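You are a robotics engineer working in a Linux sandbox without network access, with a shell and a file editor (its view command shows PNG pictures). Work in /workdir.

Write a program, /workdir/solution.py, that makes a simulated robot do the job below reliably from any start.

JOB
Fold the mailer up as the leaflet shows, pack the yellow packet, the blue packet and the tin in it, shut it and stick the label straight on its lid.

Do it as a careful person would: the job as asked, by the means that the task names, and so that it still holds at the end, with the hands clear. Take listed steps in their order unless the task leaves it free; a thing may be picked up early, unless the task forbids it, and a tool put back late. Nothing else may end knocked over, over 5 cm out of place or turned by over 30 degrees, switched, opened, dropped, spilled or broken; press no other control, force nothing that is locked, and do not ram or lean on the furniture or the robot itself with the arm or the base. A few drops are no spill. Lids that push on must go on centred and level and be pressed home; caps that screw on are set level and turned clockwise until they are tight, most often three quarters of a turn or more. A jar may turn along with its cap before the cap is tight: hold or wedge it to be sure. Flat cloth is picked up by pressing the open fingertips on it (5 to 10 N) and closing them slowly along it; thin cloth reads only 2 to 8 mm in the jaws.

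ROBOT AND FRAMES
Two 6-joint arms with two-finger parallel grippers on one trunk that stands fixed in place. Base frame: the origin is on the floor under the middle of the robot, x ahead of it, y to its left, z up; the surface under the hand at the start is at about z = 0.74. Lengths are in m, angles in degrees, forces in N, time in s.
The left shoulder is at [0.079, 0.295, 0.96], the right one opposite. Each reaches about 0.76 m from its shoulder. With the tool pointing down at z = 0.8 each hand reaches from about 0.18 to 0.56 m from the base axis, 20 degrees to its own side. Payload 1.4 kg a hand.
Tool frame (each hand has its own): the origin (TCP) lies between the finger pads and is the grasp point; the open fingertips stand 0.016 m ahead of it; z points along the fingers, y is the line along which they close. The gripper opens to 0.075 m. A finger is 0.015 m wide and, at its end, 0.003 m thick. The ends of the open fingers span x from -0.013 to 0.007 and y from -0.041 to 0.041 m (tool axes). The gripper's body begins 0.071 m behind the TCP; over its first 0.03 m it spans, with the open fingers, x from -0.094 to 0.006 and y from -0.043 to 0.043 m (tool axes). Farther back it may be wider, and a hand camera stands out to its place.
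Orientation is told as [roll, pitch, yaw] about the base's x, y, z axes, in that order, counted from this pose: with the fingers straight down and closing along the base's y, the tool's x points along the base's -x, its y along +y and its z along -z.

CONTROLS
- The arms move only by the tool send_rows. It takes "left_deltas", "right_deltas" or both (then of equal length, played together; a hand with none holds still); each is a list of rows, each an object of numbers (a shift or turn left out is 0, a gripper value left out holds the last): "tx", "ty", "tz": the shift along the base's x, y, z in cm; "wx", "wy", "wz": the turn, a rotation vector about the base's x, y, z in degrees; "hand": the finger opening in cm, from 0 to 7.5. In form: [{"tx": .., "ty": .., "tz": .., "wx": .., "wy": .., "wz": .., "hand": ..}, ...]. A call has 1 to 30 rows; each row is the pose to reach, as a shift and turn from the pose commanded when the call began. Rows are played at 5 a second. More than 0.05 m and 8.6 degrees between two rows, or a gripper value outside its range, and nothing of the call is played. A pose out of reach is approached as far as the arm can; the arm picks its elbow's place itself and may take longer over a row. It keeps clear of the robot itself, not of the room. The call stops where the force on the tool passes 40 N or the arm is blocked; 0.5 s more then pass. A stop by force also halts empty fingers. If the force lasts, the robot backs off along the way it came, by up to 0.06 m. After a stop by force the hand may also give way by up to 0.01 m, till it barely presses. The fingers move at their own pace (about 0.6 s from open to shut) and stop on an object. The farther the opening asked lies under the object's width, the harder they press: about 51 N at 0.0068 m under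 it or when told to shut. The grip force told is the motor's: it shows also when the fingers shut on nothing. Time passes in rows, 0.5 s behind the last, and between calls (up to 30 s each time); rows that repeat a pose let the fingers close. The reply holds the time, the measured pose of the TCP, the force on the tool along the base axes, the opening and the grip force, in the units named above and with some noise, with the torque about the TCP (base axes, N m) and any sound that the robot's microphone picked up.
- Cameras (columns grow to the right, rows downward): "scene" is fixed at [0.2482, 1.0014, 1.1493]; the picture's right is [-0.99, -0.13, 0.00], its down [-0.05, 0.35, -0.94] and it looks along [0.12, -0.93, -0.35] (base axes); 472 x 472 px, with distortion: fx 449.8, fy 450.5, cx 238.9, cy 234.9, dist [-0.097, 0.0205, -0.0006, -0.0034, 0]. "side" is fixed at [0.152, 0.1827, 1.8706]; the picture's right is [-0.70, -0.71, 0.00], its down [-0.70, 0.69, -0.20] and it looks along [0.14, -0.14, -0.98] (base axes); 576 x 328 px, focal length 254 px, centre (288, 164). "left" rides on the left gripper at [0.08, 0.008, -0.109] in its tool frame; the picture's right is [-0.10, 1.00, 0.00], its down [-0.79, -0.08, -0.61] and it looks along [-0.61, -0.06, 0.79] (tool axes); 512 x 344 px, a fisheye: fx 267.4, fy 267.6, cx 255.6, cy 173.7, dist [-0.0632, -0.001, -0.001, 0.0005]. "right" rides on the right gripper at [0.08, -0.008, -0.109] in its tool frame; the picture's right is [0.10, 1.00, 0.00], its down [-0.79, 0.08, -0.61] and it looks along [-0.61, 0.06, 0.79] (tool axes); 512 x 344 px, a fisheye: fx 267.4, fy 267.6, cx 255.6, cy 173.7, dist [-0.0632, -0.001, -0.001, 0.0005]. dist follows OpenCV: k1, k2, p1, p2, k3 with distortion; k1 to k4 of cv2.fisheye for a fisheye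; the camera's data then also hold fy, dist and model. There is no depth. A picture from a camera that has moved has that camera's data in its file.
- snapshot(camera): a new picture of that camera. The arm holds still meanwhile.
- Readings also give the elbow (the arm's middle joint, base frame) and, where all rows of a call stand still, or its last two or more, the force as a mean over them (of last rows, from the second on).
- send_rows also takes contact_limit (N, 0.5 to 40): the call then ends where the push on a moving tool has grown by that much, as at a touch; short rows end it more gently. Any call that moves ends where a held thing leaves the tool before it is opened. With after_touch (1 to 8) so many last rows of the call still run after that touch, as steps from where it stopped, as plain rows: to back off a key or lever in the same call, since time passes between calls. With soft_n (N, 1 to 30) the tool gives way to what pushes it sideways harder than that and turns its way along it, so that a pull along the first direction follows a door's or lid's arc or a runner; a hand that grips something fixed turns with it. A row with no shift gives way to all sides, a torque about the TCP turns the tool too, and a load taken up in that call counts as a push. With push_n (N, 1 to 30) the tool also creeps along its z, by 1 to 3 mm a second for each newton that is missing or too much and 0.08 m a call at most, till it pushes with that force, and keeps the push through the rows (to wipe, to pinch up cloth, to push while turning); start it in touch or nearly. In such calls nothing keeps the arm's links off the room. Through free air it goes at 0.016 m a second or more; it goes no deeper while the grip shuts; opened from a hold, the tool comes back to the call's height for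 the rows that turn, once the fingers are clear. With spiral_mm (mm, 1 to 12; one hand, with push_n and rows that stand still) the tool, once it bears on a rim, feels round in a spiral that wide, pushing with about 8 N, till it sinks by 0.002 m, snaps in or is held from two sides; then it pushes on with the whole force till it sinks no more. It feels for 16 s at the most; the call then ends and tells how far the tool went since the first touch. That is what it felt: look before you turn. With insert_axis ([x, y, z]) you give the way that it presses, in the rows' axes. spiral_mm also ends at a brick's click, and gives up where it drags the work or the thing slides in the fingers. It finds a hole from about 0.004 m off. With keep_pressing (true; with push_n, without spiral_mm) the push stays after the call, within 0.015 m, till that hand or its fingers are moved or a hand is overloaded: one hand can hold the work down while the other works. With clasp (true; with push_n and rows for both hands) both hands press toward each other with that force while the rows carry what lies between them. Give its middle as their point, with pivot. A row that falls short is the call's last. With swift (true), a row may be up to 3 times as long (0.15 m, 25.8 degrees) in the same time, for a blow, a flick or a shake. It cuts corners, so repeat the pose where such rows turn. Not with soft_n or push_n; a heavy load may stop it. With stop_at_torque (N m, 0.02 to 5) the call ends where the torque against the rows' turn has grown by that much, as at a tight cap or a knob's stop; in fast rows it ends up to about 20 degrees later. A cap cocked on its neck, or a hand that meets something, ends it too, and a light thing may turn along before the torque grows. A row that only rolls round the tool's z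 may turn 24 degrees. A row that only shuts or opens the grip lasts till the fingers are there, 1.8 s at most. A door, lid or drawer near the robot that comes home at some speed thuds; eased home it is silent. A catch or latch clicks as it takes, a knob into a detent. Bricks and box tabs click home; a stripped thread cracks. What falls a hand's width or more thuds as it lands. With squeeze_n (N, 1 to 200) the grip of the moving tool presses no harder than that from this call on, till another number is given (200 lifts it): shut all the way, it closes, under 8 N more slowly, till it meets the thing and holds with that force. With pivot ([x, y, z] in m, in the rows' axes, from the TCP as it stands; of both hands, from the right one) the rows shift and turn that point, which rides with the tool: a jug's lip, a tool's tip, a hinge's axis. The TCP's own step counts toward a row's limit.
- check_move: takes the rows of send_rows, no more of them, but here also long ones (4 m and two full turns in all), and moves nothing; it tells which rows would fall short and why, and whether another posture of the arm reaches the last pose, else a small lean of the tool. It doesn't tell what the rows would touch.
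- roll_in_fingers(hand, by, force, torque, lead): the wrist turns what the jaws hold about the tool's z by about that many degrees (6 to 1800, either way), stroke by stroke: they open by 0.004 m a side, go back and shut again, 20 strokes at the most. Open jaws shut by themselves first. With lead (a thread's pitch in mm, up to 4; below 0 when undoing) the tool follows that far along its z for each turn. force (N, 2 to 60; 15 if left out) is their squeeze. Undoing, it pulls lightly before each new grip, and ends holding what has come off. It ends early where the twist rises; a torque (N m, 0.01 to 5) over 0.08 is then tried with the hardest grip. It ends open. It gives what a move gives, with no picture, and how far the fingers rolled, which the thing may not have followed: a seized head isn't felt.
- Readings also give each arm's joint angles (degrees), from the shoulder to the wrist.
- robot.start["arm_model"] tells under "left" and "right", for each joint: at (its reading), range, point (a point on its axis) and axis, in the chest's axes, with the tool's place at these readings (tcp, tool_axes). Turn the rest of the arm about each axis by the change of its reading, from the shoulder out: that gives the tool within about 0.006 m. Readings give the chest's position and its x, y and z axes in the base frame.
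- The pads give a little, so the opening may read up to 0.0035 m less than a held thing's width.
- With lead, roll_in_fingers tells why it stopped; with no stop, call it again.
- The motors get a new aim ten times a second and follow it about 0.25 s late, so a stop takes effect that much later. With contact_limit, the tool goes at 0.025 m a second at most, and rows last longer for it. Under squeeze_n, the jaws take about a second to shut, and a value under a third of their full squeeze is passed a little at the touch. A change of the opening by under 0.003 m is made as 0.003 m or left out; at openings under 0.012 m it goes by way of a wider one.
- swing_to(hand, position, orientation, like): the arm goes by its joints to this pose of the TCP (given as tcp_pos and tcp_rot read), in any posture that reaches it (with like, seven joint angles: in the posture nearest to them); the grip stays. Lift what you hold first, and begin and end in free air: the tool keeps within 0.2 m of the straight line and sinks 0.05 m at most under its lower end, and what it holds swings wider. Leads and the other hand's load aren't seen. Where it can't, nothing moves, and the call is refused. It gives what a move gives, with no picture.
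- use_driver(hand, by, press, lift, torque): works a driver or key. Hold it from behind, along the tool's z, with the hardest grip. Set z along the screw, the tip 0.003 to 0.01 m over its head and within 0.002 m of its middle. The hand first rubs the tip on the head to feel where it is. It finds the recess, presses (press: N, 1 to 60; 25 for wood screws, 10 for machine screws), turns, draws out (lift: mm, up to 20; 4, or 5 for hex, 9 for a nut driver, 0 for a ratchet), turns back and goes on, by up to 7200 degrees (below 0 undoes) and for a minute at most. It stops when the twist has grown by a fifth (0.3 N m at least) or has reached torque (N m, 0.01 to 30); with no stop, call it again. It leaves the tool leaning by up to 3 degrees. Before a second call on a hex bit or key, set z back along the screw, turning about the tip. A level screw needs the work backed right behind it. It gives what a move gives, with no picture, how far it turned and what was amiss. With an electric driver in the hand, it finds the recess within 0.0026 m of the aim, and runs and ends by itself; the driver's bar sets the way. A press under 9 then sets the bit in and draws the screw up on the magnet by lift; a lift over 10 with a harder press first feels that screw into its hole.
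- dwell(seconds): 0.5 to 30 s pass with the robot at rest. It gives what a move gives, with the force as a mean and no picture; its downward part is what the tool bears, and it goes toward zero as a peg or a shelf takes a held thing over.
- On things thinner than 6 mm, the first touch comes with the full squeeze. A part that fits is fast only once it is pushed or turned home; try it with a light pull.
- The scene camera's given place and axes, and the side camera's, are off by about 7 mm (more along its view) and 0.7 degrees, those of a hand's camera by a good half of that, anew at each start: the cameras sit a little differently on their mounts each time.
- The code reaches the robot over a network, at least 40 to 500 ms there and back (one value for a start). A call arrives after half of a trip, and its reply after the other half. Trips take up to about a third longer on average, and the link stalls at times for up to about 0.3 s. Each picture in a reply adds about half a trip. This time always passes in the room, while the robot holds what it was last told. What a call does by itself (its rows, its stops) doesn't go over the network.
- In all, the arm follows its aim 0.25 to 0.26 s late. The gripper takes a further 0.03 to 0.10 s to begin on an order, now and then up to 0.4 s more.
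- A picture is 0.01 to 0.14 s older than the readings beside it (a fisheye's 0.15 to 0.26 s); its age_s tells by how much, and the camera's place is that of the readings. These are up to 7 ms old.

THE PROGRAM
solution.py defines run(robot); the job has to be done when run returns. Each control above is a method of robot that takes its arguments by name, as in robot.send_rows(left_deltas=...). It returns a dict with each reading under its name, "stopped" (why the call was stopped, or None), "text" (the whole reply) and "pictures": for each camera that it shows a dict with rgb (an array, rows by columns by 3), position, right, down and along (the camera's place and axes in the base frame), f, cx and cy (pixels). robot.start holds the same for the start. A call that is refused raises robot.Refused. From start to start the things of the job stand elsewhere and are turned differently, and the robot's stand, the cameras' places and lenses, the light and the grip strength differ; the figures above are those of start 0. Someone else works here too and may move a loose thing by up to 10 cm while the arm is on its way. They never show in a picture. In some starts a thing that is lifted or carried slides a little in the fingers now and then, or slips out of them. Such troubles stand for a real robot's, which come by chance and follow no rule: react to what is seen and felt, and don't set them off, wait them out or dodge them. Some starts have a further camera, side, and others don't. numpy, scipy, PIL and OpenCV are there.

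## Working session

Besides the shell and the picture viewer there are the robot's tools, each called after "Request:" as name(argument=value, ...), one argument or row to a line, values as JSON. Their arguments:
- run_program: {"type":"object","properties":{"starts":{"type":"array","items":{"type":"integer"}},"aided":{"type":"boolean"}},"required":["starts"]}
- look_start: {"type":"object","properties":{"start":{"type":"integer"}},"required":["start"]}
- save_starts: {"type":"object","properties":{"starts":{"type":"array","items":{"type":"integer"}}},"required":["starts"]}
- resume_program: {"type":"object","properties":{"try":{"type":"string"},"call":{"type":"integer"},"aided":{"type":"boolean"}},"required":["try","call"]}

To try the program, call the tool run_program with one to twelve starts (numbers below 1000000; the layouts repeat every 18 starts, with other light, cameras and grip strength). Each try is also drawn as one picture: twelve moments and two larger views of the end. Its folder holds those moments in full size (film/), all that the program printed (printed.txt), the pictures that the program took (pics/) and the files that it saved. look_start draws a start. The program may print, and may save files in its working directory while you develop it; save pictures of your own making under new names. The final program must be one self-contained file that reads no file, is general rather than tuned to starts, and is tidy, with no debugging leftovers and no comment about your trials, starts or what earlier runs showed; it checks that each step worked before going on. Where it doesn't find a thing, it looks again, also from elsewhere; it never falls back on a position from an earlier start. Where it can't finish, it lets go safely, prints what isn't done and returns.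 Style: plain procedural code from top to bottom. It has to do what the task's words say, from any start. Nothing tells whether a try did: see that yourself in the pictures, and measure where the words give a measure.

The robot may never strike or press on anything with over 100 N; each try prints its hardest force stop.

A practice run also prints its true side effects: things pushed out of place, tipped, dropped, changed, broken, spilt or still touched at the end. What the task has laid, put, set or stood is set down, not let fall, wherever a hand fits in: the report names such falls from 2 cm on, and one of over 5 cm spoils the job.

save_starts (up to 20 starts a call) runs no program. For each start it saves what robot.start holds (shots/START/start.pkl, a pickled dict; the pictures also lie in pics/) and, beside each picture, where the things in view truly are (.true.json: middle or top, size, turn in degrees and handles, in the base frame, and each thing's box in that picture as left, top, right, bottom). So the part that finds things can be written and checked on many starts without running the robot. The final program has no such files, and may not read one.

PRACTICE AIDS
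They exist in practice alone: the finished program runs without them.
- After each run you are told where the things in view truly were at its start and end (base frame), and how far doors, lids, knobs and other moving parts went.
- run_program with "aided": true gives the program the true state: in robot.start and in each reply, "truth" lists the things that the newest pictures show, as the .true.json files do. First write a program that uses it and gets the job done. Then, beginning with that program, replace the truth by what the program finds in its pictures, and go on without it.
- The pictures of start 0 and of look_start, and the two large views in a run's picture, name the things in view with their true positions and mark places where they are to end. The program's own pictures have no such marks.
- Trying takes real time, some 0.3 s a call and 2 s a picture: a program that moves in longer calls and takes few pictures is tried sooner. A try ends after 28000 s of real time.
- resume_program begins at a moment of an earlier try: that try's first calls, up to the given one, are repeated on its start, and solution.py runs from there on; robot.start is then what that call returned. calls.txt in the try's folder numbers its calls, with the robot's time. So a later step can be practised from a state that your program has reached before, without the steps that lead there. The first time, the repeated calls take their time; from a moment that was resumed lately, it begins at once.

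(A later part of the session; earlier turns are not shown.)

```bash
cd /workdir && cat src/b_blank.py src/c_model.py src/c_see.py
```

```text
# ---------------------------------------------------------------- the flat blank

CARD = 0.0027
HALF_OUTLINE = [
    (10, -126), (87.3, -126), (87.3, -124), (113, -123), (137.5, -108), (137.5, -55.5), (164, -55.5), (164, -52),
    (170.5, -51), (241.5, -48), (241.5, -37), (244, -36), (244, -19), (241.5, -18), (241.5, 18), (244, 19), (244, 36),
    (241.5, 37), (241.5, 48), (170.5, 51), (164, 52), (164, 55.5), (137.5, 55.5), (137.5, 108), (113, 123), (87.3, 124),
    (82, 128), (95, 133), (110, 141), (125, 153), (138, 166), (143.5, 175), (143.5, 202), (80, 224), (79.3, 231),
    (75, 232), (75, 278), (72, 287), (65, 294.5), (55, 297.5)]
OUTLINE = np.array(HALF_OUTLINE + [(-x, y) for x, y in HALF_OUTLINE[::-1]]) / 1000


def plane(middle, reach, cell, height=0.0):
    """A square grid of points at a height over the table."""
    steps = np.arange(-reach, reach, cell)
    return np.stack(np.meshgrid(middle[0] + steps, middle[1] + steps, [TABLE + height], indexing="ij"), -1)[:, :, 0]


def match(evidence, grid, patches, yaws):
    """The place where a pattern of weighted polygons suits the evidence on the grid best, and how well (1 at most)."""
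    cell = grid[1, 0, 0] - grid[0, 0, 0]
    half, best = int(np.linalg.norm(patches[0][0], axis=1).max() / cell) + 1, (None, -np.inf)
    for yaw in yaws:
        pattern = np.zeros((2 * half + 1,) * 2, np.float32)
        for outline, weight in patches:
            corners = outline @ turn(UP, yaw)[:2, :2].T / cell + half
            cv2.fillPoly(pattern, [np.round(corners[:, ::-1] * 16).astype(np.int32)], weight, shift=4)
        scores = cv2.matchTemplate(evidence.astype(np.float32), pattern, cv2.TM_CCORR) / abs(pattern).sum()
        i, j = np.unravel_index(scores.argmax(), scores.shape)
        if scores[i, j] > best[1]:
            best = on_table(*grid[i + half, j + half, :2], yaw), scores[i, j]
    return best


def along_edges(polygon, spacing):
    """Points along an anticlockwise polygon, with the direction of the edge at each."""
    points, directions = [], []
    for a, b in zip(polygon, np.roll(polygon, -1, 0)):
        count = int(np.linalg.norm(b - a) / spacing)
        points += [a + (b - a) * (i + 0.5) / count for i in range(count)]
        directions += [unit(b - a)] * count
    return np.array(points), np.array(directions)


def search_blank(views):
    """The flat blank's rough pose, and how well the pictures agree with it."""
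    grid, evidence = plane((0.45, 0.03), 0.62, 0.005), 0
    for view in views:
        pixels = project(view, grid)
        lit = sample(view["light"], pixels) > 0.5 * np.percentile(view["light"], 70)
        evidence = evidence + np.clip((sample(view["pink"], pixels) - 0.17) * 12, -1, 1) * lit
    surround = (OUTLINE - (0, 0.05)) * 1.14 + (0, 0.05)
    return match(np.clip(evidence, -1, 1), grid, [(surround, -0.7), (OUTLINE, 1)], range(0, 360, 4))


def pink_edges(view, pixels, normals, reach):
    """How far along each normal the picture turns from pink to plain, and whether it does."""
    steps = np.arange(-reach - 3, reach + 3.1, 0.5)
    probe = pixels[:, None] + normals[:, None] * steps[:, None]
    pink, light = sample(view["pink"], probe, np.nan), sample(view["light"], probe)
    drop = np.nan_to_num(pink[:, 4:-8] - pink[:, 8:-4])
    drop *= (light[:, 12:] > 0.7 * light[:, :-12]) & (pink[:, :-12] > 0.2) & (pink[:, 12:] < 0.17) & (light[:, :-12] > 35)
    rows, j = np.arange(len(drop)), np.clip(drop.argmax(1), 1, drop.shape[1] - 2)
    before, peak, after = drop[rows, j - 1], drop[rows, j], drop[rows, j + 1]
    fine = np.clip(0.5 * (before - after) / np.minimum(before - 2 * peak + after, -1e-6), -1, 1)
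    return steps[6:-6][j] + 0.5 * fine, peak > 0.08


def image_normals(view, points, tangents, outward, T=None):
    pixels = project(view, points, T)
    t = project(view, points + tangents * 1e-3, T) - pixels
    normals = t[:, ::-1] * [1, -1] / (np.linalg.norm(t, axis=1, keepdims=True) + 1e-9)
    flip = ((project(view, points + outward * 1e-3, T) - pixels) * normals).sum(1) < 0
    normals[flip] *= -1
    return pixels, normals


def fit_blank(view, blank):
    """The camera's pose in the blank's frame from the outline, with its weight matrix; None if it does not fit."""
    points, tangents = along_edges(OUTLINE, 0.004)
    keep = (abs(points[:, 0]) > 0.011) | (points[:, 1] > 0)
    points = np.c_[points, np.full(len(points), CARD / 2)][keep]
    tangents = np.c_[tangents, np.zeros(len(tangents))][keep]
    T = inv(blank) @ view["pose"]
    for reach in (24, 16, 10, 6, 4, 3):
        pixels, normals = image_normals(view, points, tangents, np.cross(tangents, UP), T)
        offsets, good = pink_edges(view, pixels, normals, reach)
        if good.sum() < 100:
            return None
        target = (pixels + normals * offsets[:, None])[good]

        def misfit(x):
            errors = ((project(view, points[good], T @ nudge(x)) - target) * normals[good]).sum(1)
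            return np.r_[errors, x[3:] * 50]

        fit = least_squares(misfit, np.zeros(6), loss="soft_l1", f_scale=reach / 6, x_scale=0.01, max_nfev=8)
        T = T @ nudge(fit.x)
    if np.median(abs(fit.fun)) > 0.55:
        return None
    spread = np.linalg.inv(fit.jac.T @ fit.jac) * 1.0 ** 2 + np.diag([0.002] * 3 + [0.0006] * 3) ** 2
    return T, np.linalg.cholesky(np.linalg.inv(spread)).T


# ---------------------------------------------------------------- calibration of the arms on the blank

def solve_calibration(shots, blanks):
    """Joint offsets, camera mounts and the blank's poses that explain all shots; returns the last shot's misfit."""
    prior = np.tile(np.r_[np.radians([1.5, 1.5, 1.5, 3, 2, 3]), np.radians([0.4] * 3), [0.004] * 3], 2)

    def misfit(x):
        errors = [x[:24] / prior]
        for hand, q, T, weight, index in shots:
            arm = x[12 * HANDS.index(hand):][:12]
            D = inv(on_table(*x[24 + 3 * index:][:3]) @ T) @ camera_pose(hand, q, arm[:6], arm[6:])
            errors.append(weight @ np.r_[cv2.Rodrigues(D[:3, :3])[0].ravel(), D[:3, 3]])
        return np.concatenate(errors)

    start = np.concatenate([np.r_[S["offset"][h], S["mount"][h]] for h in HANDS] + [flat(b) for b in blanks])
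    scale = np.r_[prior, [0.01, 0.01, 1] * len(blanks)]
    fit = least_squares(misfit, start, x_scale=scale, max_nfev=8)
    return fit.x, np.linalg.norm(fit.fun[-6:])


def keep_calibration(x, blanks):
    for i, hand in enumerate(HANDS):
        S["aim"][hand] = fk(hand, ik(hand, S["aim"][hand])[0] - S["offset"][hand] + x[12 * i:12 * i + 6])
        S["offset"][hand], S["mount"][hand] = x[12 * i:12 * i + 6], x[12 * i + 6:12 * i + 12]
    blanks[:] = [on_table(*b) for b in x[24:].reshape(-1, 3)]
    S["box"] = blanks[-1]


def parked(hand):
    return pose(axes((0.25, 0, -1), (-1, 0, 0)), (0.3, -0.42 * SIDE[hand], 0.98))


def calibration_poses(hand, count):
    """Varied, reachable poses in free air from which the hand's camera sees the blank."""
    rng = np.random.default_rng(1)
    middle = apply(S["box"], (0, 0.05, 0))
    out = unit((middle - shoulder(hand)) * [1, 1, 0])
    found = []
    for _ in range(1500):
        z = turn(UP, rng.uniform(-100, 100)) @ out * np.tan(np.radians(rng.uniform(0, 50))) - UP
        R = axes(z, turn(UP, rng.uniform(-105, 105)) @ -out)
        sight = R @ unit((-0.4, 0, 0.9))
        if sight[2] > -0.6:
            continue
        camera = middle + sight * rng.uniform(0.22, 0.3) / sight[2] + np.r_[rng.uniform(-0.04, 0.04, 2), 0]
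        T = pose(R, camera - R @ (0.08, 0, -0.109))
        q, margin = ik(hand, T)
        lowest = apply(T, [(0, 0.04, 0.016), (0, -0.04, 0.016), (-0.094, 0, -0.06), (0.1, 0, -0.11)])
        if margin > 12 and lowest[:, 2].min() > TABLE + 0.11 and 0.22 < lowest[:, 0].min() and lowest[:, 0].max() < 0.57:
            if (lowest[:, 1] * SIDE[hand]).max() < 0.2:
                found.append((q, T))
    if len(found) < count:
        raise Failed("no place to look at the blank from")
    joints = np.array([q for q, _ in found]) * [2, 1.5, 1, 1, 1, 0.7]
    chosen = [int(np.linalg.norm(joints - joints.mean(0), axis=1).argmin())]
    while len(chosen) < count:
        chosen.append(int(np.linalg.norm(joints[:, None] - joints[chosen], axis=2).min(1).argmax()))
    order = chosen[:1]
    while len(order) < count:
        order.append(min(set(chosen) - set(order), key=lambda i: abs(joints[i] - joints[order[-1]]).max()))
    return [found[i][1] for i in order]


def glide_path(hand, T):
    """Through free air, by the joints, never lower than the lower end."""
    floor = min(S["aim"][hand][2, 3], T[2, 3])
    return [shifted(P, UP * max(0, floor - P[2, 3])) for P in joint_path(hand, S["aim"][hand], T)]


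def glide(hand, T, grip=None):
    return go(hand, glide_path(hand, T), grip, rest=4)


def calibrate():
    """Find the blank, and learn from pictures of it how far each arm's readings are off."""
    move({h: joint_path(h, S["aim"][h], parked(h)) for h in HANDS}, {h: OPEN for h in HANDS})
    S["box"], share = search_blank([look("scene"), look("left"), look("right")])
    if share < 0.3:
        S["box"] = on_table(0.42, 0, -90)
    shots, blanks = [], []
    for hand in HANDS:
        for T in calibration_poses(hand, 8):
            glide(hand, T)
            view = look(hand)
            guess = S["box"]
            fit = fit_blank(view, guess) if any(s[0] == hand for s in shots) else None
            if fit is None:
                guess = search_blank([view])[0]
                fit = fit_blank(view, guess)
            if fit is None:
                print("#DBG no fit")
                continue
            blanks += [] if blanks else [guess]
            x, misfit = solve_calibration(shots + [(hand, view["joints"], *fit, len(blanks) - 1)], blanks)
            if misfit > 7:  # the blank has been moved
                blanks.append(on_table(*flat(view["pose"] @ inv(fit[0]))))
                x, misfit = solve_calibration(shots + [(hand, view["joints"], *fit, len(blanks) - 1)], blanks)
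            shots.append((hand, view["joints"], *fit, len(blanks) - 1))
            keep_calibration(x, blanks)
            pass
        glide(hand, parked(hand))
        if sum(s[0] == hand for s in shots) < 5:
            raise Failed("the blank was not seen well enough")


# ---------------------------------------------------------------- the mailer's panels

def both_ways(half):
    return half + [(-x, y) for x, y in half[::-1]]


def mailer_panels():
    """name: (parent, hinge's distance from the middle, way out from the hinge, outline), in mm on the flat blank."""
    panels = {
        "base": (None, 0, (0, 0), both_ways([(90.7, -54), (90.7, 54)])),
        "front": ("base", 54, (0, -1), both_ways([(10, -126), (87.3, -126), (87.3, -54)])),
        "back": ("base", 54, (0, 1), both_ways([(87.3, 54), (87.3, 127)])),
        "lid": ("back", 127, (0, 1), both_ways([(79.3, 127), (79.3, 231.6)])),
        "tuck": ("lid", 231.6, (0, 1), both_ways([(75, 231.6), (75, 278), (72, 287), (65, 294.5), (55, 297.5)]))}
    ear = [(87.3, 56), (137.5, 56), (137.5, 108), (113, 123), (87.3, 124)]
    sided = {
        "front ear": ("front", 87.3, [(x, -y) for x, y in ear[::-1]]),
        "back ear": ("back", 87.3, ear),
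        "wing": ("lid", 79.3, [(79.3, 128), (95, 133), (110, 141), (125, 153), (138, 166), (143.5, 175), (143.5, 202), (79.3, 224)]),
        "outer": ("base", 90.7, [(90.7, -55.5), (164, -55.5), (164, 55.5), (90.7, 55.5)]),
        "top": ("outer", 164, [(164, -52), (170.5, -51), (170.5, 51), (164, 52)]),
        "inner": ("top", 170.5, [(170.5, -51), (241.5, -48), (241.5, -37), (244, -36), (244, -19), (241.5, -18), (241.5, 18),
                                 (244, 19), (244, 36), (241.5, 37), (241.5, 48), (170.5, 51)])}
    for hand, sg in SIDE.items():
        for name, (parent, hinge, outline) in sided.items():
            parent = parent if parent in panels else f"{hand} {parent}"
            panels[f"{hand} {name}"] = (parent, hinge, (sg, 0), [(sg * x, y) for x, y in outline[::sg]])
    return panels


PANELS = mailer_panels()


def folded(angles):
    """For each panel, the pose that takes it from the flat blank to where these hinge angles put it."""
    frames = {None: np.eye(4)}
    for name, (parent, hinge, out, _) in PANELS.items():
        R = turn((out[1], -out[0], 0), angles.get(name, 0))
        point = np.array([out[0] * hinge / 1000, out[1] * hinge / 1000, CARD / 2])
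        frames[name] = frames[parent] @ pose(R, point - R @ point)
    return frames


# ---------------------------------------------------------------- seeing the mailer

def dense(outline):
    corners = np.c_[outline, np.zeros(len(outline))] / 1000
    return np.vstack([np.linspace(a, b, int(np.linalg.norm(b - a) / 0.006) + 1, endpoint=False) for a, b in zip(corners, np.roll(corners, -1, 0))])


LOOPS = [dense(panel[3]) for panel in PANELS.values()]
RIM = np.vstack(LOOPS)
RIM_STEP = np.vstack([np.roll(loop, -1, 0) - loop for loop in LOOPS])
RIM_PANEL = np.concatenate([np.full(len(loop), i) for i, loop in enumerate(LOOPS)])
HINGES = list(PANELS)[1:]


def panel_frames(state):
    """The panels' poses for a state: the mailer's x, y and yaw, then its hinges' angles."""
    frames = folded(dict(zip(HINGES, state[3:])))
    return on_table(*state[:3]) @ np.array([frames[name] for name in PANELS])


def placed(frames, panels, points):
    return np.einsum("nij,nj->ni", frames[panels, :3, :3], points) + frames[panels, :3, 3]


def silhouette(view, frames, T):
    """Where the mailer would show, and the rims of the panels' faces that are turned to the camera."""
    inner = ((T[:3, 3] - frames[:, :3, 3]) * frames[:, :3, 2]).sum(1) > CARD / 2
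    rim = RIM + np.outer(inner[RIM_PANEL], UP * CARD)
    pixels = project(view, placed(frames, RIM_PANEL, rim), T)
    mask = np.zeros(view["light"].shape, np.uint8)
    for i in range(len(LOOPS)):
        cv2.fillPoly(mask, [np.round(pixels[RIM_PANEL == i] * 16).astype(np.int32)], 1, shift=4)
    return mask, rim


def weigh(view):
    """Adds to a view how much each pixel speaks for card: not at all where an arm may hide it."""
    hidden = np.zeros(view["light"].shape, np.uint8)
    for hand in set(HANDS) - {view["name"]}:
        for centre, radius in zip(*balls(hand, true_pose(hand))):
            sight = centre - view["pose"][:3, 3]
            if unit(sight) @ view["pose"][:3, 2] > 0.1:
                cv2.circle(hidden, np.round(project(view, centre)).astype(int).tolist(), int(view["f"] * radius / np.linalg.norm(sight)), 1, -1)
    level = np.percentile(view["light"], 70)
    pink = np.clip((view["pink"] - 0.17) * 12, -1, 1)
    view["evidence"] = pink * np.where(pink > 0, view["light"] > 0.2 * level, (view["light"] > 0.55 * level) & (hidden == 0))
    view["hidden"] = hidden * (pink < 0)
    return view


def rough_fit(views, state, spread):
    """Climb to the state whose silhouettes cover the most card and the least else."""
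    def score(x):
        frames = panel_frames(x)
        covers = [(v["evidence"][silhouette(v, frames, v["pose"])[0] > 0].sum(), np.linalg.norm(v["pose"][:3, 3] - frames[0, :3, 3])) for v in views]
        return sum(cover * (max(far, 0.15) / v["f"]) ** 2 for v, (cover, far) in zip(views, covers)) - 2e-5 * (((x - state) / spread) ** 2).sum()

    best, top = state, score(state)
    for size in (1.5, 0.7, 0.3):
        for _ in range(4):
            before = top
            for step in np.diag(spread * size)[np.r_[True, True, True, spread[3:] > 6]]:
                for x in (best + step, best - step):
                    best, top = max((best, top), (x, score(x)), key=lambda pair: pair[1])
            if top == before:
                break
    return best


def outline_edges(view, frames, T, reach):
    """Points of the silhouette: panel, place on it, normal in the picture and the edge found along it; and how many were in sight."""
    mask, rim = silhouette(view, frames, T)
    points = rim + RIM_STEP / 2
    pixels = project(view, placed(frames, RIM_PANEL, points), T)
    along = project(view, placed(frames, RIM_PANEL, points + RIM_STEP / 2), T) - pixels
    normals = along[:, ::-1] * [1, -1] / (np.linalg.norm(along, axis=1, keepdims=True) + 1e-9)
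    ahead, behind = (sum(sample(mask, pixels + normals * d * sg, 1) for d in (1.6, 5)) for sg in (1, -1))
    normals[behind < ahead] *= -1
    keep = np.flatnonzero((np.minimum(ahead, behind) == 0) & (np.maximum(ahead, behind) > 0) & (sample(view["hidden"], pixels + 3 * normals, 1) == 0))
    offsets, found = pink_edges(view, pixels[keep], normals[keep], reach)
    in_sight = found | (abs(sample(view["evidence"], pixels[keep] + 3 * normals[keep]) * sample(view["evidence"], pixels[keep] - 3 * normals[keep])) > 0.3)
    keep = keep[found]
    return (RIM_PANEL[keep], points[keep], normals[keep], pixels[keep] + normals[keep] * offsets[found, None]), in_sight.sum()


def fine_fit(views, state, expected, spread):
    """Fit state and cameras to the pink edges. Gives the state, its uncertainty and the share of the outline that agrees."""
    loose = [[0.012] * 3 + [0.008] * 3 if v["name"] == "scene" else [0.003] * 3 + [0.001] * 3 for v in views]
    scale, count = np.r_[spread, np.ravel(loose)], len(state)
    x = np.r_[state - expected, np.zeros(6 * len(views))] / scale

    def unpack(x):
        values = x * scale
        return panel_frames(expected + values[:count]), [v["pose"] @ nudge(n) for v, n in zip(views, values[count:].reshape(-1, 6))]

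    def misfit(x):
        frames, poses = unpack(x)
        return np.concatenate([((project(v, placed(frames, panels, points), T) - target) * normals).sum(1)
                               for v, T, (panels, points, normals, target) in zip(views, poses, edges)])

    for reach in (20, 14, 9, 6, 4, 3):
        frames, poses = unpack(x)
        edges, in_sight = zip(*(outline_edges(v, frames, T, reach) for v, T in zip(views, poses)))
        errors = misfit(x)
        slopes = np.stack([(misfit(x + step) - errors) / 1e-3 for step in np.eye(len(x)) * 1e-3], 1)
        step = np.zeros(len(x))
        for _ in range(6):
            weights = 0.25 / (1 + ((errors + slopes @ step) / (reach / 4)) ** 2) ** 1.5
            stiffness = (slopes.T * weights) @ slopes + np.eye(len(x))
            step = -np.linalg.solve(stiffness, (slopes.T * weights) @ errors + x)
        x = x + step
    doubt = np.sqrt(np.diag(np.linalg.inv(stiffness))) * scale
    return expected + (x * scale)[:count], doubt[:count], (abs(errors + slopes @ step) < 1.5).sum() / (sum(in_sight) + 10)


def fit_mailer(views, box, angles, unsure):
    expected = np.r_[flat(box), [angles.get(name, 0) for name in HINGES]]
    spread = np.r_[0.02, 0.02, 8, [15 if name in unsure else 3 for name in HINGES]]
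    fit = fine_fit(views, expected, expected, spread)
    if fit[2] < 0.85:
        fit = max(fit, fine_fit(views, rough_fit(views, expected, spread), expected, spread), key=lambda f: f[2])
    return fit


def locate(*unsure, cameras=("left", "right", "scene")):
    """Take the mailer's place, and the angles of the hinges named, from new pictures."""
    views = [weigh(look(name)) for name in cameras]
    state, doubt, share = fit_mailer(views, S["box"], S["angles"], unsure)
    state, doubt, share = seen(views, unsure, state, doubt, share)  #DBG
    if share < 0.55 or doubt[:2].max() > 0.003:
        return False
    S["box"] = on_table(*state[:3])
    S["angles"].update({name: state[3 + HINGES.index(name)] for name in unsure})
    return True


# ---------------------------------------------------------------- seeing the goods and the label

GOOD = np.array([116.0, 46, 16])
HUES = {"tin": 25, "yellow packet": 70, "blue packet": 223}
LABEL_HEIGHT = 0.075


def find_good(view, name):
    """The good's place, if the picture shows all of it lying flat."""
    cell = 0.0015
    grid = plane((0.5, 0.3), 0.45, cell, GOOD[2] / 2000)
    red, green, blue = view["tint"].transpose(2, 0, 1)
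    coloured = (abs(wrap(np.degrees(np.arctan2(green - blue, red - green)) - HUES[name])) < 13) & (np.hypot(green - blue, red - green) > 0.24)
    mask = (sample(coloured.astype(np.float32), project(view, grid)) > 0.5).astype(np.uint8)
    mask = cv2.morphologyEx(cv2.morphologyEx(mask, cv2.MORPH_CLOSE, np.ones((5, 5))), cv2.MORPH_OPEN, np.ones((2, 2)))
    for contour in cv2.findContours(mask, cv2.RETR_EXTERNAL, cv2.CHAIN_APPROX_SIMPLE)[0]:
        corners = grid[0, 0, :2] + (cv2.boxPoints(cv2.minAreaRect(contour))[:, ::-1] - 0.5) * cell
        short, long = sorted([corners[1] - corners[0], corners[2] - corners[1]], key=np.linalg.norm)
        place = on_table(*corners.mean(0), np.degrees(np.arctan2(long[1], long[0])))
        sight = apply(inv(place), view["pose"][:3, 3])
        extra = np.linalg.norm([long, short], axis=1) * 1000 - GOOD[:2] - GOOD[2] * abs(sight[:2] / sight[2])
        if -10 < extra.min() and extra.max() < 7:
            return place
    return None


def find_label(view):
    """The label's place on its feeder, if the picture shows it."""
    def rectangle(x, near, far):
        return np.array([(-x, near), (x, near), (x, far), (-x, far)]) / 1000

    patches = [(rectangle(58, -19, 95), -1), (rectangle(30, -19, 45), 2)]
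    middle, reach, cell, yaws = (0.42, -0.3), 0.42, 0.004, np.arange(0, 360, 6)
    for _ in range(2):
        grid = plane(middle, reach, cell, LABEL_HEIGHT)
        level = 0.6 * np.percentile(view["light"], 70)
        above_fingers = view["light"][:int(view["cy"])]
        evidence = np.clip(3 * np.log((sample(above_fingers, project(view, grid), level) + 1) / level), -1, 1)
        place, share = match(evidence, grid, patches, yaws)
        middle, reach, cell, yaws = place[:2, 3], 0.13, 0.0008, flat(place)[2] + np.arange(-7, 7.1, 0.5)
    return shifted(place, UP * LABEL_HEIGHT) if share > 0.75 else None
```

```bash
cd /workdir && cat src/c_table.py src/dbg.py exp.py tools/build.py tools/dry.py
```

```text
# ---------------------------------------------------------------- fingertip work in the mailer's frame (mm)

TIP = np.array([0, 0, 16.0])


def at(point, R, tip=TIP):
    return S["box"] @ tool(point, R, tip)


def pushing(x, y, z):
    return S["box"][:3, :3] @ np.array([x, y, z], float)


def use_tip(hand, tip=TIP):
    S["tip"][hand] = np.array(tip) / 1000


def tip_place(hand):
    return apply(inv(S["box"]) @ true_pose(hand), S["tip"][hand]) * 1000


def travel(hand, T, grip=None, **options):
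    return go(hand, joint_path(hand, S["aim"][hand], T), grip, **options)


def backed(T, distance):
    return shifted(T, -T[:3, 2] * distance / 1000)


def draw_back(hand, distance):
    """Along the tool's own axis."""
    return go(hand, [S["aim"][hand], backed(S["aim"][hand], distance)], rest=0)


def overlook(hand, point, far):
    """A picture of a point from as nearly above as the hand's camera gets."""
    for tilt in range(-12, 60, 4):
        R = lean(radial(hand, point)[1], tilt)
        T = pose(R, point - R @ (nominal_mount(hand)[:3, 3] + far * unit((-0.33, 0, 1))))
        if can_reach(hand, T, 12):
            glide(hand, T, OPEN)
            break
    return look(hand)


# ---------------------------------------------------------------- handling the goods

GOOD_RIM = dense(np.array([(1, 1), (-1, 1), (-1, -1), (1, -1)]) * GOOD[:2] / 2)


def search_goods(names):
    missing = set(names)
    near = [S["goods"][name][:2, 3] for name in names if name in S["goods"]]
    for x, y in near + [(0.45, 0.33), (0.6, 0.35), (0.45, 0.48), (0.32, 0.35), (0.52, 0.2), (0.68, 0.28), (0.62, 0.48), (0.38, 0.18)]:
        view = overlook("left", np.array([x, y, TABLE]), 0.32)
        for name in HUES:
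            place = find_good(view, name)
            if place is not None and (name in missing or name in S["goods"]):
                S["goods"][name] = place
                missing.discard(name)
                dbg_place(name, place)  #DBG
        if not missing:
            return
    raise Failed("not found: " + ", ".join(sorted(missing)))


def search_label():
    near = [S["feeder"][:2, 3]] if S["feeder"][2, 3] else []
    for x, y in near + [(0.42, -0.33), (0.3, -0.33), (0.53, -0.33), (0.42, -0.2), (0.42, -0.46), (0.6, -0.42), (0.56, -0.2)]:
        place = find_label(overlook("right", np.array([x, y, TABLE + LABEL_HEIGHT]), 0.28))
        if place is not None:
            S["feeder"] = place
            dbg_place("label", place)  #DBG
            return
    raise Failed("the label was not found")


def good_grasp(place, tilt):
    """The left tool astride a good that lies at this place, tilted along its length."""
    return place @ tool((0, 0, 3.5 + 6 * sind(tilt)), lean(0, tilt))


def can_grasp(place, tilt):
    grasp = good_grasp(place, tilt)
    return all(can_reach("left", T, 10) for T in (grasp, shifted(grasp, UP * 0.04), backed(grasp, 100)))


def way_to_grasp(place, tilts=(18, 22, 26)):
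    """The first tilt at which a good can be taken, with its place turned to suit; None if there is none."""
    ways = ((tilt, place @ pose(turn(UP, flip))) for tilt in tilts for flip in (0, 180))
    return next((way for way in ways if can_grasp(way[1], way[0])), None)


def hook_good(place):
    """Draw a good that lies too far off nearer, by one end, with the shut fingers."""
    ends = apply(place, [(0.035, 0, 0), (-0.035, 0, 0)])
    end = min(ends, key=lambda point: radial("left", point)[0])
    heading = radial("left", end)[1]
    out = np.array([cosd(heading), sind(heading), 0])
    behind = min(0.023 / max(abs(out @ place[:3, 1]), 0.01), 0.035) + 0.012
    R = lean(heading, 50, -90)
    hook = tool((end + out * behind + UP * 0.011) * 1000, R)
    if not can_reach("left", hook, 3):
        raise Failed("a thing to be packed lies out of reach")
    use_tip("left")
    glide("left", shifted(hook, UP * 0.03 - out * 0.03), 0)
    go("left", shifted(hook, UP * 0.012), step=0.015, rest=0)
    go("left", [hook, (hook, -2.5 * UP)], step=0.003)
    drawn = shifted(hook, -out * 0.085)
    go("left", [(drawn, -2.5 * UP), drawn, shifted(drawn, UP * 0.04)], step=0.008)


def holds_good():
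    return abs(width("left") - 45) < 5


def pick_good(name):
    """Take a good up from the table. Gives the tool's tilt."""
    use_tip("left")
    for _ in range(8):
        way = way_to_grasp(S["goods"][name], (18, 22, 26, 10, 30, 34, 38, 2, -8))
        if way is None:
            hook_good(S["goods"][name])
            search_goods([name])
            continue
        tilt, place = way
        glide("left", backed(good_grasp(place, tilt), 100), 66)
        seen_at = find_good(look("left"), name)
        if seen_at is None:
            search_goods([name])
            continue
        dbg_place(name, seen_at)  #DBG
        S["goods"][name] = min(seen_at, seen_at @ pose(turn(UP, 180)), key=lambda T: gap(T, place)[1])
        if gap(S["goods"][name], place)[0] > 0.012 or gap(S["goods"][name], place)[1] > 8:
            continue
        grasp = good_grasp(S["goods"][name], tilt)
        go("left", shifted(grasp, UP * 0.03), rest=0)
        go("left", grasp, step=0.006)
        go("left", grasp, 0, squeeze_n=25)
        sh("left", "picked")  #DBG
        if holds_good():
            go("left", shifted(grasp, UP * 0.035), step=0.012)
        if holds_good():
            return tilt
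        go("left", [(S["aim"]["left"], np.zeros(3), 66), backed(grasp, 100)])
        search_goods([name])
    raise Failed(f"the {name} could not be picked up")


def set_down(T):
    go("left", shifted(T, UP * 0.01), step=0.015, rest=0)
    go("left", [T, (T, -3 * UP)], step=0.003)
    sh("left", "set")  #DBG
    go("left", T, 54)


def out_of_the_way(place):
    return np.linalg.norm(apply(place, GOOD_RIM)[:, :2] - S["work"], axis=1).min() > 0.32


def parking_place(name, tilt):
    """A free place beside the working area from which the good is easy to take again."""
    others = np.vstack([apply(T, GOOD_RIM) for other, T in S["goods"].items() if other != name])
    places = [on_table(x, y, yaw) for x in np.arange(S["edge"] + 0.04, 0.6, 0.02) for y in np.arange(0.54, 0.2, -0.02) for yaw in range(-45, 106, 15)]
    for place in sorted(places, key=lambda T: np.linalg.norm(T[:2, 3] - (0.3, 0.6)) + 0.0003 * abs(flat(T)[2] - 70)):
        if out_of_the_way(place) and from_block(apply(inv(place), others), 0, (0.07, 0.05, 1)).min() > 0 and can_grasp(place, tilt) and way_to_grasp(place):
            return place
    raise Failed(f"no room to put the {name} aside")


def clear_goods():
    """Put aside what lies where the blank will be turned, and bring nearer what is hard to reach."""
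    for _ in range(7):
        names = [name for name, place in S["goods"].items() if not (out_of_the_way(place) and way_to_grasp(place))]
        if not names:
            return glide("left", parked("left"), OPEN)
        name = min(names, key=lambda name: np.linalg.norm(S["goods"][name][:2, 3] - (0.36, 0.56)))
        tilt = pick_good(name)
        place = parking_place(name, tilt)
        above = shifted(good_grasp(place, tilt), UP * 0.035)
        glide("left", above)
        if holds_good():
            set_down(good_grasp(place, tilt))
            go("left", above, rest=0)
            S["goods"][name] = place
        search_goods([name])
    raise Failed("the goods could not be put aside")


# ---------------------------------------------------------------- turning the flat blank

# The outline's inside corners: where a fingertip comes to rest in each, the way it pushes there, and how far off that way it may.
NOOKS = [(143, 61, 225, 32), (143, -61, 135, 32), (104, 131, 194, 58), (82, 231, 215, 26)]
NOOKS += [(-x, y, 180 - way, slack) for x, y, way, slack in NOOKS] + [(0, -122, 90, 42)]
MIDDLE = pose(p=(0, 0.045, 0))


def peg(hand, box, nook, out=0, z=0):
    """The shut fingertips standing in a nook of the blank, or so many mm out of it."""
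    x, y, way, _ = nook
    point = apply(box, np.array([x - out * cosd(way), y - out * sind(way), z]) / 1000)
    far, heading = radial(hand, point)
    return tool(point * 1000, lean(heading, np.interp(far, (0.4, 0.6), (8, 40)), 90 * SIDE[hand]))


def plan_stroke(goal):
    """Two nooks that cage the blank, and the places through which they can lead it: first to the goal's middle, then round."""
    start, end = flat(S["box"] @ MIDDLE), flat(goal @ MIDDLE)
    end[2] = start[2] + wrap(end[2] - start[2])
    turning = np.r_[end[:2], start[2]]
    way = [*np.linspace(start, turning, int(np.linalg.norm(turning - start) / 0.015) + 1, endpoint=False), *np.linspace(turning, end, int(abs(end - start)[2] / 5) + 2)]
    way = [on_table(*place) @ inv(MIDDLE) for place in way]

    def fits(box, nooks, out=0, z=0):
        pegs = [peg(hand, box, nook, out, z) for hand, nook in zip(HANDS, nooks)]
        return apart(*pegs) > 0.045 and all(can_reach(hand, T) and apply(T, TIP / 1000)[0] > S["edge"] + 0.01 for hand, T in zip(HANDS, pegs))

    best = (None, [])
    for nooks in permutations(NOOKS, 2):
        across = np.degrees(np.arctan2(nooks[1][1] - nooks[0][1], nooks[1][0] - nooks[0][0]))
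        if all(abs(wrap(across + flip - nook[2])) <= nook[3] for flip, nook in zip((0, 180), nooks)) and fits(way[0], nooks, 22) and fits(way[0], nooks, 22, 70):
            count = next((i for i, box in enumerate(way) if not fits(box, nooks)), len(way))
            best = max(best, (nooks, way[:count]), key=lambda plan: len(plan[1]))
    if len(best[1]) < 2:
        raise Failed("the blank cannot be turned from where it lies")
    return best


def find_blank():
    for attempt in range(3):
        if locate():
            return
        if attempt:
            move({hand: glide_path(hand, parked(hand)) for hand in HANDS}, dict.fromkeys(HANDS, OPEN), rest=4)
        S["box"] = search_blank([look("scene"), look("left"), look("right")])[0]
    if not locate():
        raise Failed("the blank is not to be seen")


def turn_blank():
    """Bring the blank to the working area, with its lid to the left."""
    goal = on_table(*S["work"], 5) @ inv(MIDDLE)
    for _ in range(10):
        if gap(S["box"], goal)[0] < 0.022 and gap(S["box"], goal)[1] < 6:
            return
        nooks, way = plan_stroke(goal)
        nooks, floor = dict(zip(HANDS, nooks)), dict.fromkeys(HANDS, 0)
        print("#DBG stroke", np.round(flat(way[0]), 3), np.round(flat(way[-1]), 3), nooks)

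        def pegs(boxes, out, z, inward=0, down=0):
            toward = {h: unit(np.r_[np.subtract(nooks[OTHER[h]], nooks[h])[:2], 0]) for h in HANDS}
            return {h: [(peg(h, box, nooks[h], out, z + floor[h]), inward * box[:3, :3] @ toward[h] - down * UP) for box in boxes] for h in HANDS}

        for hand in HANDS:
            use_tip(hand)
        move({h: glide_path(h, peg(h, S["box"], nooks[h], 22, 70)) for h in HANDS}, dict.fromkeys(HANDS, 0), rest=4)
        find_blank()
        if gap(S["box"], way[0])[0] > 0.012 or gap(S["box"], way[0])[1] > 5:
            continue
        move(pegs([S["box"]], 22, 10), step=0.02, rest=0)
        move(pegs([S["box"]], 22, 0, 0, 2), step=0.003)
        floor = {hand: tip_place(hand)[2] for hand in HANDS}
        print("#DBG floor", floor)
        move(pegs([S["box"]], 0, 0, 0.6, 0.8), step=0.005)
        sh("left", "caged")  #DBG
        sh("right", "caged")  #DBG
        for i in range(1, len(way), 5):
            if not move(pegs(way[i:i + 5], 0, 0, 0.6, 0.8), step=0.009, rest=1):
                break
            S["box"] = way[i:i + 5][-1]
            sh("left", "led")  #DBG
            sh("right", "led")  #DBG
            if max(gap(S["aim"][hand], true_pose(hand))[0] for hand in HANDS) > 0.025:
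                break
        move({hand: [shifted(true_pose(hand), UP * z) for z in (0.01, 0.1)] for hand in HANDS}, step=0.02, rest=4)
        find_blank()
    raise Failed("the blank could not be turned")


def choose_work_area():
    """The table reaches at least as near as the things on it, and it is free at least as far as the blank."""
    nearest = [apply(place, GOOD_RIM)[:, 0].min() for place in S["goods"].values()]
    S["edge"] = min(*nearest, S["feeder"][0, 3] - 0.03, S["box"][0, 3] - 0.085, (S["box"] @ MIDDLE)[0, 3] - 0.1, 0.35)
    farthest = np.clip(apply(S["box"], RIM)[:, 0].max(), 0.635, 0.7)
    S["work"] = np.array([max(farthest - 0.26, S["edge"] + 0.085), np.clip(S["feeder"][1, 3] + 0.35, 0.1, 0.14)])


def set_out():
    search_label()
    glide("right", parked("right"))
    search_goods(HUES)
    choose_work_area()


import pickle
np.set_printoptions(precision=4, suppress=True, linewidth=200)
MUTE=[]
def angles(t=None):
    t=t or S['reply'].get('truth') or []
    m=[x for x in t if x['name']=='mailer']
    return ' '.join(f"{''.join(w[0] for w in x['name'].split()[1:]) if x['name']!='mailer lid' else 'lid'}={x['now']:.0f}" for x in t if abs(x.get('now',0))>2.5 and not any(k in x['name'] for k in MUTE))+(" |%.0f %.0f %.0f %.0f t%.0f"%(*np.array(m[0]['centre'])*1000,m[0]['yaw'],m[0]['tilt']) if m else '')
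def sh(h,tag=''):
    pt=S['tip'][h]*1000
    f=lambda T:apply(inv(S['box'])@T,np.array(pt)/1000)*1000
    j=lambda v,n=0:','.join('%.*f'%(n,x) for x in v)
    print(tag,h[0],'t%.0f'%S['reply']['clock'],j(f(true_pose(h))),'e',j(f(true_pose(h))-f(S['aim'][h])),'F',j(force(h)@S['box'][:3,:3]),'w%.1f'%width(h),angles())
def dump():
    print('STATE',repr({k:{h:np.round(S[k][h],6).tolist() for h in HANDS} for k in ('offset','mount','slack','sent','aim')}|{'box':np.round(S['box'],6).tolist()}))
import base64, zlib
class Counter:
    def __init__(s,r,n=0): s.r=r; s.n=n; s.start=r.start; s.Refused=r.Refused
    def __getattr__(s,k):
        f=getattr(s.r,k)
        def g(**kw):
            s.n+=1; o=f(**kw)
            for l in o.get('text','').splitlines():
                if l and not l.startswith(('left_','right_','clock','chest','truth','right joints','left joints','stops so far','taken','picture','scene','left:','right:')): print('!!',l[:170])
            if 'truth' in o: S['truth']=o['truth']; S['truths']=S.get('truths',[])[-3:]+[o['truth']]
            return o
        return g
def checkpoint(name):
    st={k:v for k,v in S.items() if k not in ('robot',)}; st['calls']=S['robot'].n
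    st['reply']={k:v for k,v in S['reply'].items() if k!='pictures'}
    pickle.dump(st,open(f'ck_{name}.pkl','wb')); print('CK',name,S['robot'].n)
def restore(robot):
    S.clear(); S.update(pickle.loads(zlib.decompress(base64.b64decode(CKPT)))); S['robot']=Counter(robot,S['calls'])
    S.setdefault('clicks',0); S.setdefault('grip',{h:float(np.clip(round(width(h)),0,75)) for h in HANDS}); S.setdefault('push',{h:np.zeros(3) for h in HANDS}); S.setdefault('tip',{h:np.array([0,0,.016]) for h in HANDS})

def FB(*f): return S['box'][:3,:3]@np.array(f,float)
def tip(h): return apply(inv(S['box'])@true_pose(h),S['tip'][h])*1000
def tbox():
    m=[x for x in S['truth'] if x['name']=='mailer']
    return on_table(*m[0]['centre'][:2],m[0]['yaw']) if m else None
def sync():
    if 'tcorr' not in S: S['tcorr']=S['box']@inv(tbox())
    if tbox() is not None: S['box']=S['tcorr']@tbox()
def ang(n): return [x['now'] for x in S['truth'] if x['name']=='mailer '+n]
def fest(h):
    """force at the tip from the joints' deflection, box frame"""
    q=ik(h,read_pose(h))[0]; qc=ik(h,S['sent'][h])[0]; J=jacobian(h,q,apply(read_pose(h),S['tip'][h]))[:,:3]
    w=1/(LAG*STIFFNESS); return np.linalg.lstsq(J*w[:,None],(qc-q)*STIFFNESS*w,rcond=None)[0]@S['box'][:3,:3]
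def both(paths,grips=None,**o): return move({h:joint_path(h,S['aim'][h],T) for h,T in paths.items()},grips,**o)
def A(): return angles().split('|')[0]
def cen(n):
    r=[x['centre'] for x in S['truth'] if x['name']=='mailer '+n]
    return np.array(r[0]) if r else np.full(3,np.nan)
def guard(mm=25):
    m=[x for x in S['truth'] if x['name']=='mailer']; b=S['box']; sync()
    if m and (m[0]['tilt']>6 or gap(b,S['box'])[0]>mm/1000): raise Failed('box moved')
def tnames(): return {x['name']:x for x in S.get('truth') or []}
def dbg_place(name,place):
    c=[x for x in S.get('truth') or [] if x['name']==name.split()[-1]]
    if not c: print('see',name,np.round(flat(place),3)); return
    t=min(c,key=lambda x:np.hypot(*(place[:2,3]-x['centre'][:2]))); T=S.get('tcorr',np.eye(4))@on_table(*t['centre'][:2],t['yaw']); d=flat(inv(T)@place)
    print('see',name,np.round(flat(place),3),'err %.0f,%.0f,%.1f'%(d[0]*1000,d[1]*1000,wrap(2*d[2])/2))
TN={'front':'front wall','back':'back wall','tuck':'tuck flap','lid':'lid'}|{f'{h} {a}':f'{h} {b}' for h in HANDS for a,b in (('front ear','front ear'),('back ear','back ear'),('wing','lid wing'),('outer','outer wall'),('top','wall top'),('inner','inner wall'))}
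def seen(views,unsure,state,doubt,share):
    import time
    tr={}
    for t in S.get('truths',[])[-len(views):]: tr.update({x['name']:x for x in t})
    S['nloc']=S.get('nloc',0)+1; m=tr.get('mailer') or tr.get('mailer inside'); e=''
    if m:
        d=flat(inv(S.get('tcorr',np.eye(4))@on_table(*m['centre'][:2],m['yaw']))@on_table(*state[:3])); e='err %.1f,%.1f,%.1f t%s'%(d[0]*1000,d[1]*1000,d[2],m.get('tilt'))
    mv=flat(inv(S['box'])@on_table(*state[:3]))
    print('LOC',S['nloc'],'t%.0f'%S['reply']['clock'],'share %.2f doubt %.1f moved %.0f,%.0f,%.0f'%(share,doubt[:2].max()*1000,mv[0]*1000,mv[1]*1000,mv[2]),e,' '.join('%s %.0f(%.0f)/%.0f'%(n,state[3+HINGES.index(n)],doubt[3+HINGES.index(n)],tr.get('mailer '+TN[n],{}).get('now',np.nan)) for n in unsure))
    pickle.dump(dict(views=[{k:v for k,v in w.items() if k not in('light','tint','pink','evidence')} for w in views],white=S['white'],box=S['box'],angles=dict(S['angles']),unsure=unsure,truth=tr,tcorr=S.get('tcorr'),state=state),open('loc%02d.pkl'%S['nloc'],'wb'))
    return state,doubt,share

import builtins
def print(*a,**k):
    if __import__('os').environ.get('DRY'): return builtins.print(*a,**k)
    with open('log.txt','a') as f: builtins.print(*a,file=f,**k)
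def guarded(f):
    import traceback
    try: f()
    except Exception as e: print(traceback.format_exc()[-700:]); builtins.print('FAILED',repr(e)[:150],'t',S['reply']['clock'])
def run(robot):
    start_up(Counter(robot)); S['truth']=robot.start.get('truth'); t0=tbox()
    def job():
        calibrate(); S['tcorr']=S['box']@inv(t0); print('tcorr',flat(inv(t0)@S['box']),'t',S['reply']['clock']); checkpoint('cal')
        set_out(); print('work',S['work'],S['edge'])
        clear_goods(); checkpoint('clear')
        turn_blank(); checkpoint('turned')
    guarded(job)
#!/usr/bin/env python3
"""build.py [ckpt.pkl] : src/[a-z]_*.py + dbg + exp.py -> solution.py"""
import sys,glob,base64,zlib,pickle
s=''.join(open(f).read() for f in sorted(glob.glob('/workdir/src/?_*.py')))+open('/workdir/src/dbg.py').read()
if len(sys.argv)>1:
    b=open(sys.argv[1],'rb').read(); s+=f'\nCKPT={base64.b64encode(zlib.compress(b))!r}\n'; print('resume at call',pickle.loads(b)['calls'])
s+='\n'+open('/workdir/exp.py').read()
open('/workdir/solution.py','w').write(s); compile(s,'solution.py','exec')
#!/usr/bin/env python3
"""dry.py : run solution.py (with embedded checkpoint) on a fake ideal robot; reports joint limits only"""
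import sys,io,contextlib,os
os.chdir('/workdir/tmp'); os.environ['DRY']='1'
g={}; exec(open('/workdir/solution.py').read(),g); S=g['S']; np=g['np']
class Fake:
    start={}; Refused=Exception
    def reply(s):
        r=dict(S['reply']); r['stopped']=None; r.setdefault('clock',0); r['left_grip_width']=.045; r['text']=''; [r.setdefault(h+k,v) for h in g['HANDS'] for k,v in (('_ft_force',[0,0,0]),('_grip_width',0))]; S.setdefault('truth',[]); r={k:v for k,v in r.items() if 'out of reach' not in k}
        for h in g['HANDS']:
            q=g['ik'](h,S['aim'][h])[0]-S['offset'][h]; T=g['fk'](h,q)
            r[h+'_tcp_pos']=T[:3,3]; r[h+'_tcp_rot']=g['Rotation'].from_matrix(T[:3,:3]@np.diag([-1.,1,-1])).as_euler('xyz',degrees=True)
        return r
    def send_rows(s,**k):
        for h in g['HANDS']:
            if h+'_deltas' in k and 'hand' in k[h+'_deltas'][-1]: W[h]=k[h+'_deltas'][-1]['hand']*10
            low[h]=min(low[h],g['spare'](h,S['aim'][h]))
        return s.reply()
    def dwell(s,**k): return s.reply()
    def snapshot(s,**k): return {}
W={h:1000*0.04 for h in g['HANDS']}
low={h:99 for h in g['HANDS']}
g['look']=lambda n:None; g['sync']=lambda:None; g['guard']=lambda *a:None; g['checkpoint']=lambda n:None
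o=io.StringIO()
try:
    with contextlib.redirect_stdout(o): g['run'](Fake())
finally:
    L=o.getvalue().splitlines(); lim=[l for l in L if 'limit' in l]
    if len(sys.argv)>1: print('\n'.join(l for l in L if 'limit' not in l))
    print('limits:',len(lim),lim[:2],lim[-1:],{h:round(v) for h,v in low.items()})
```

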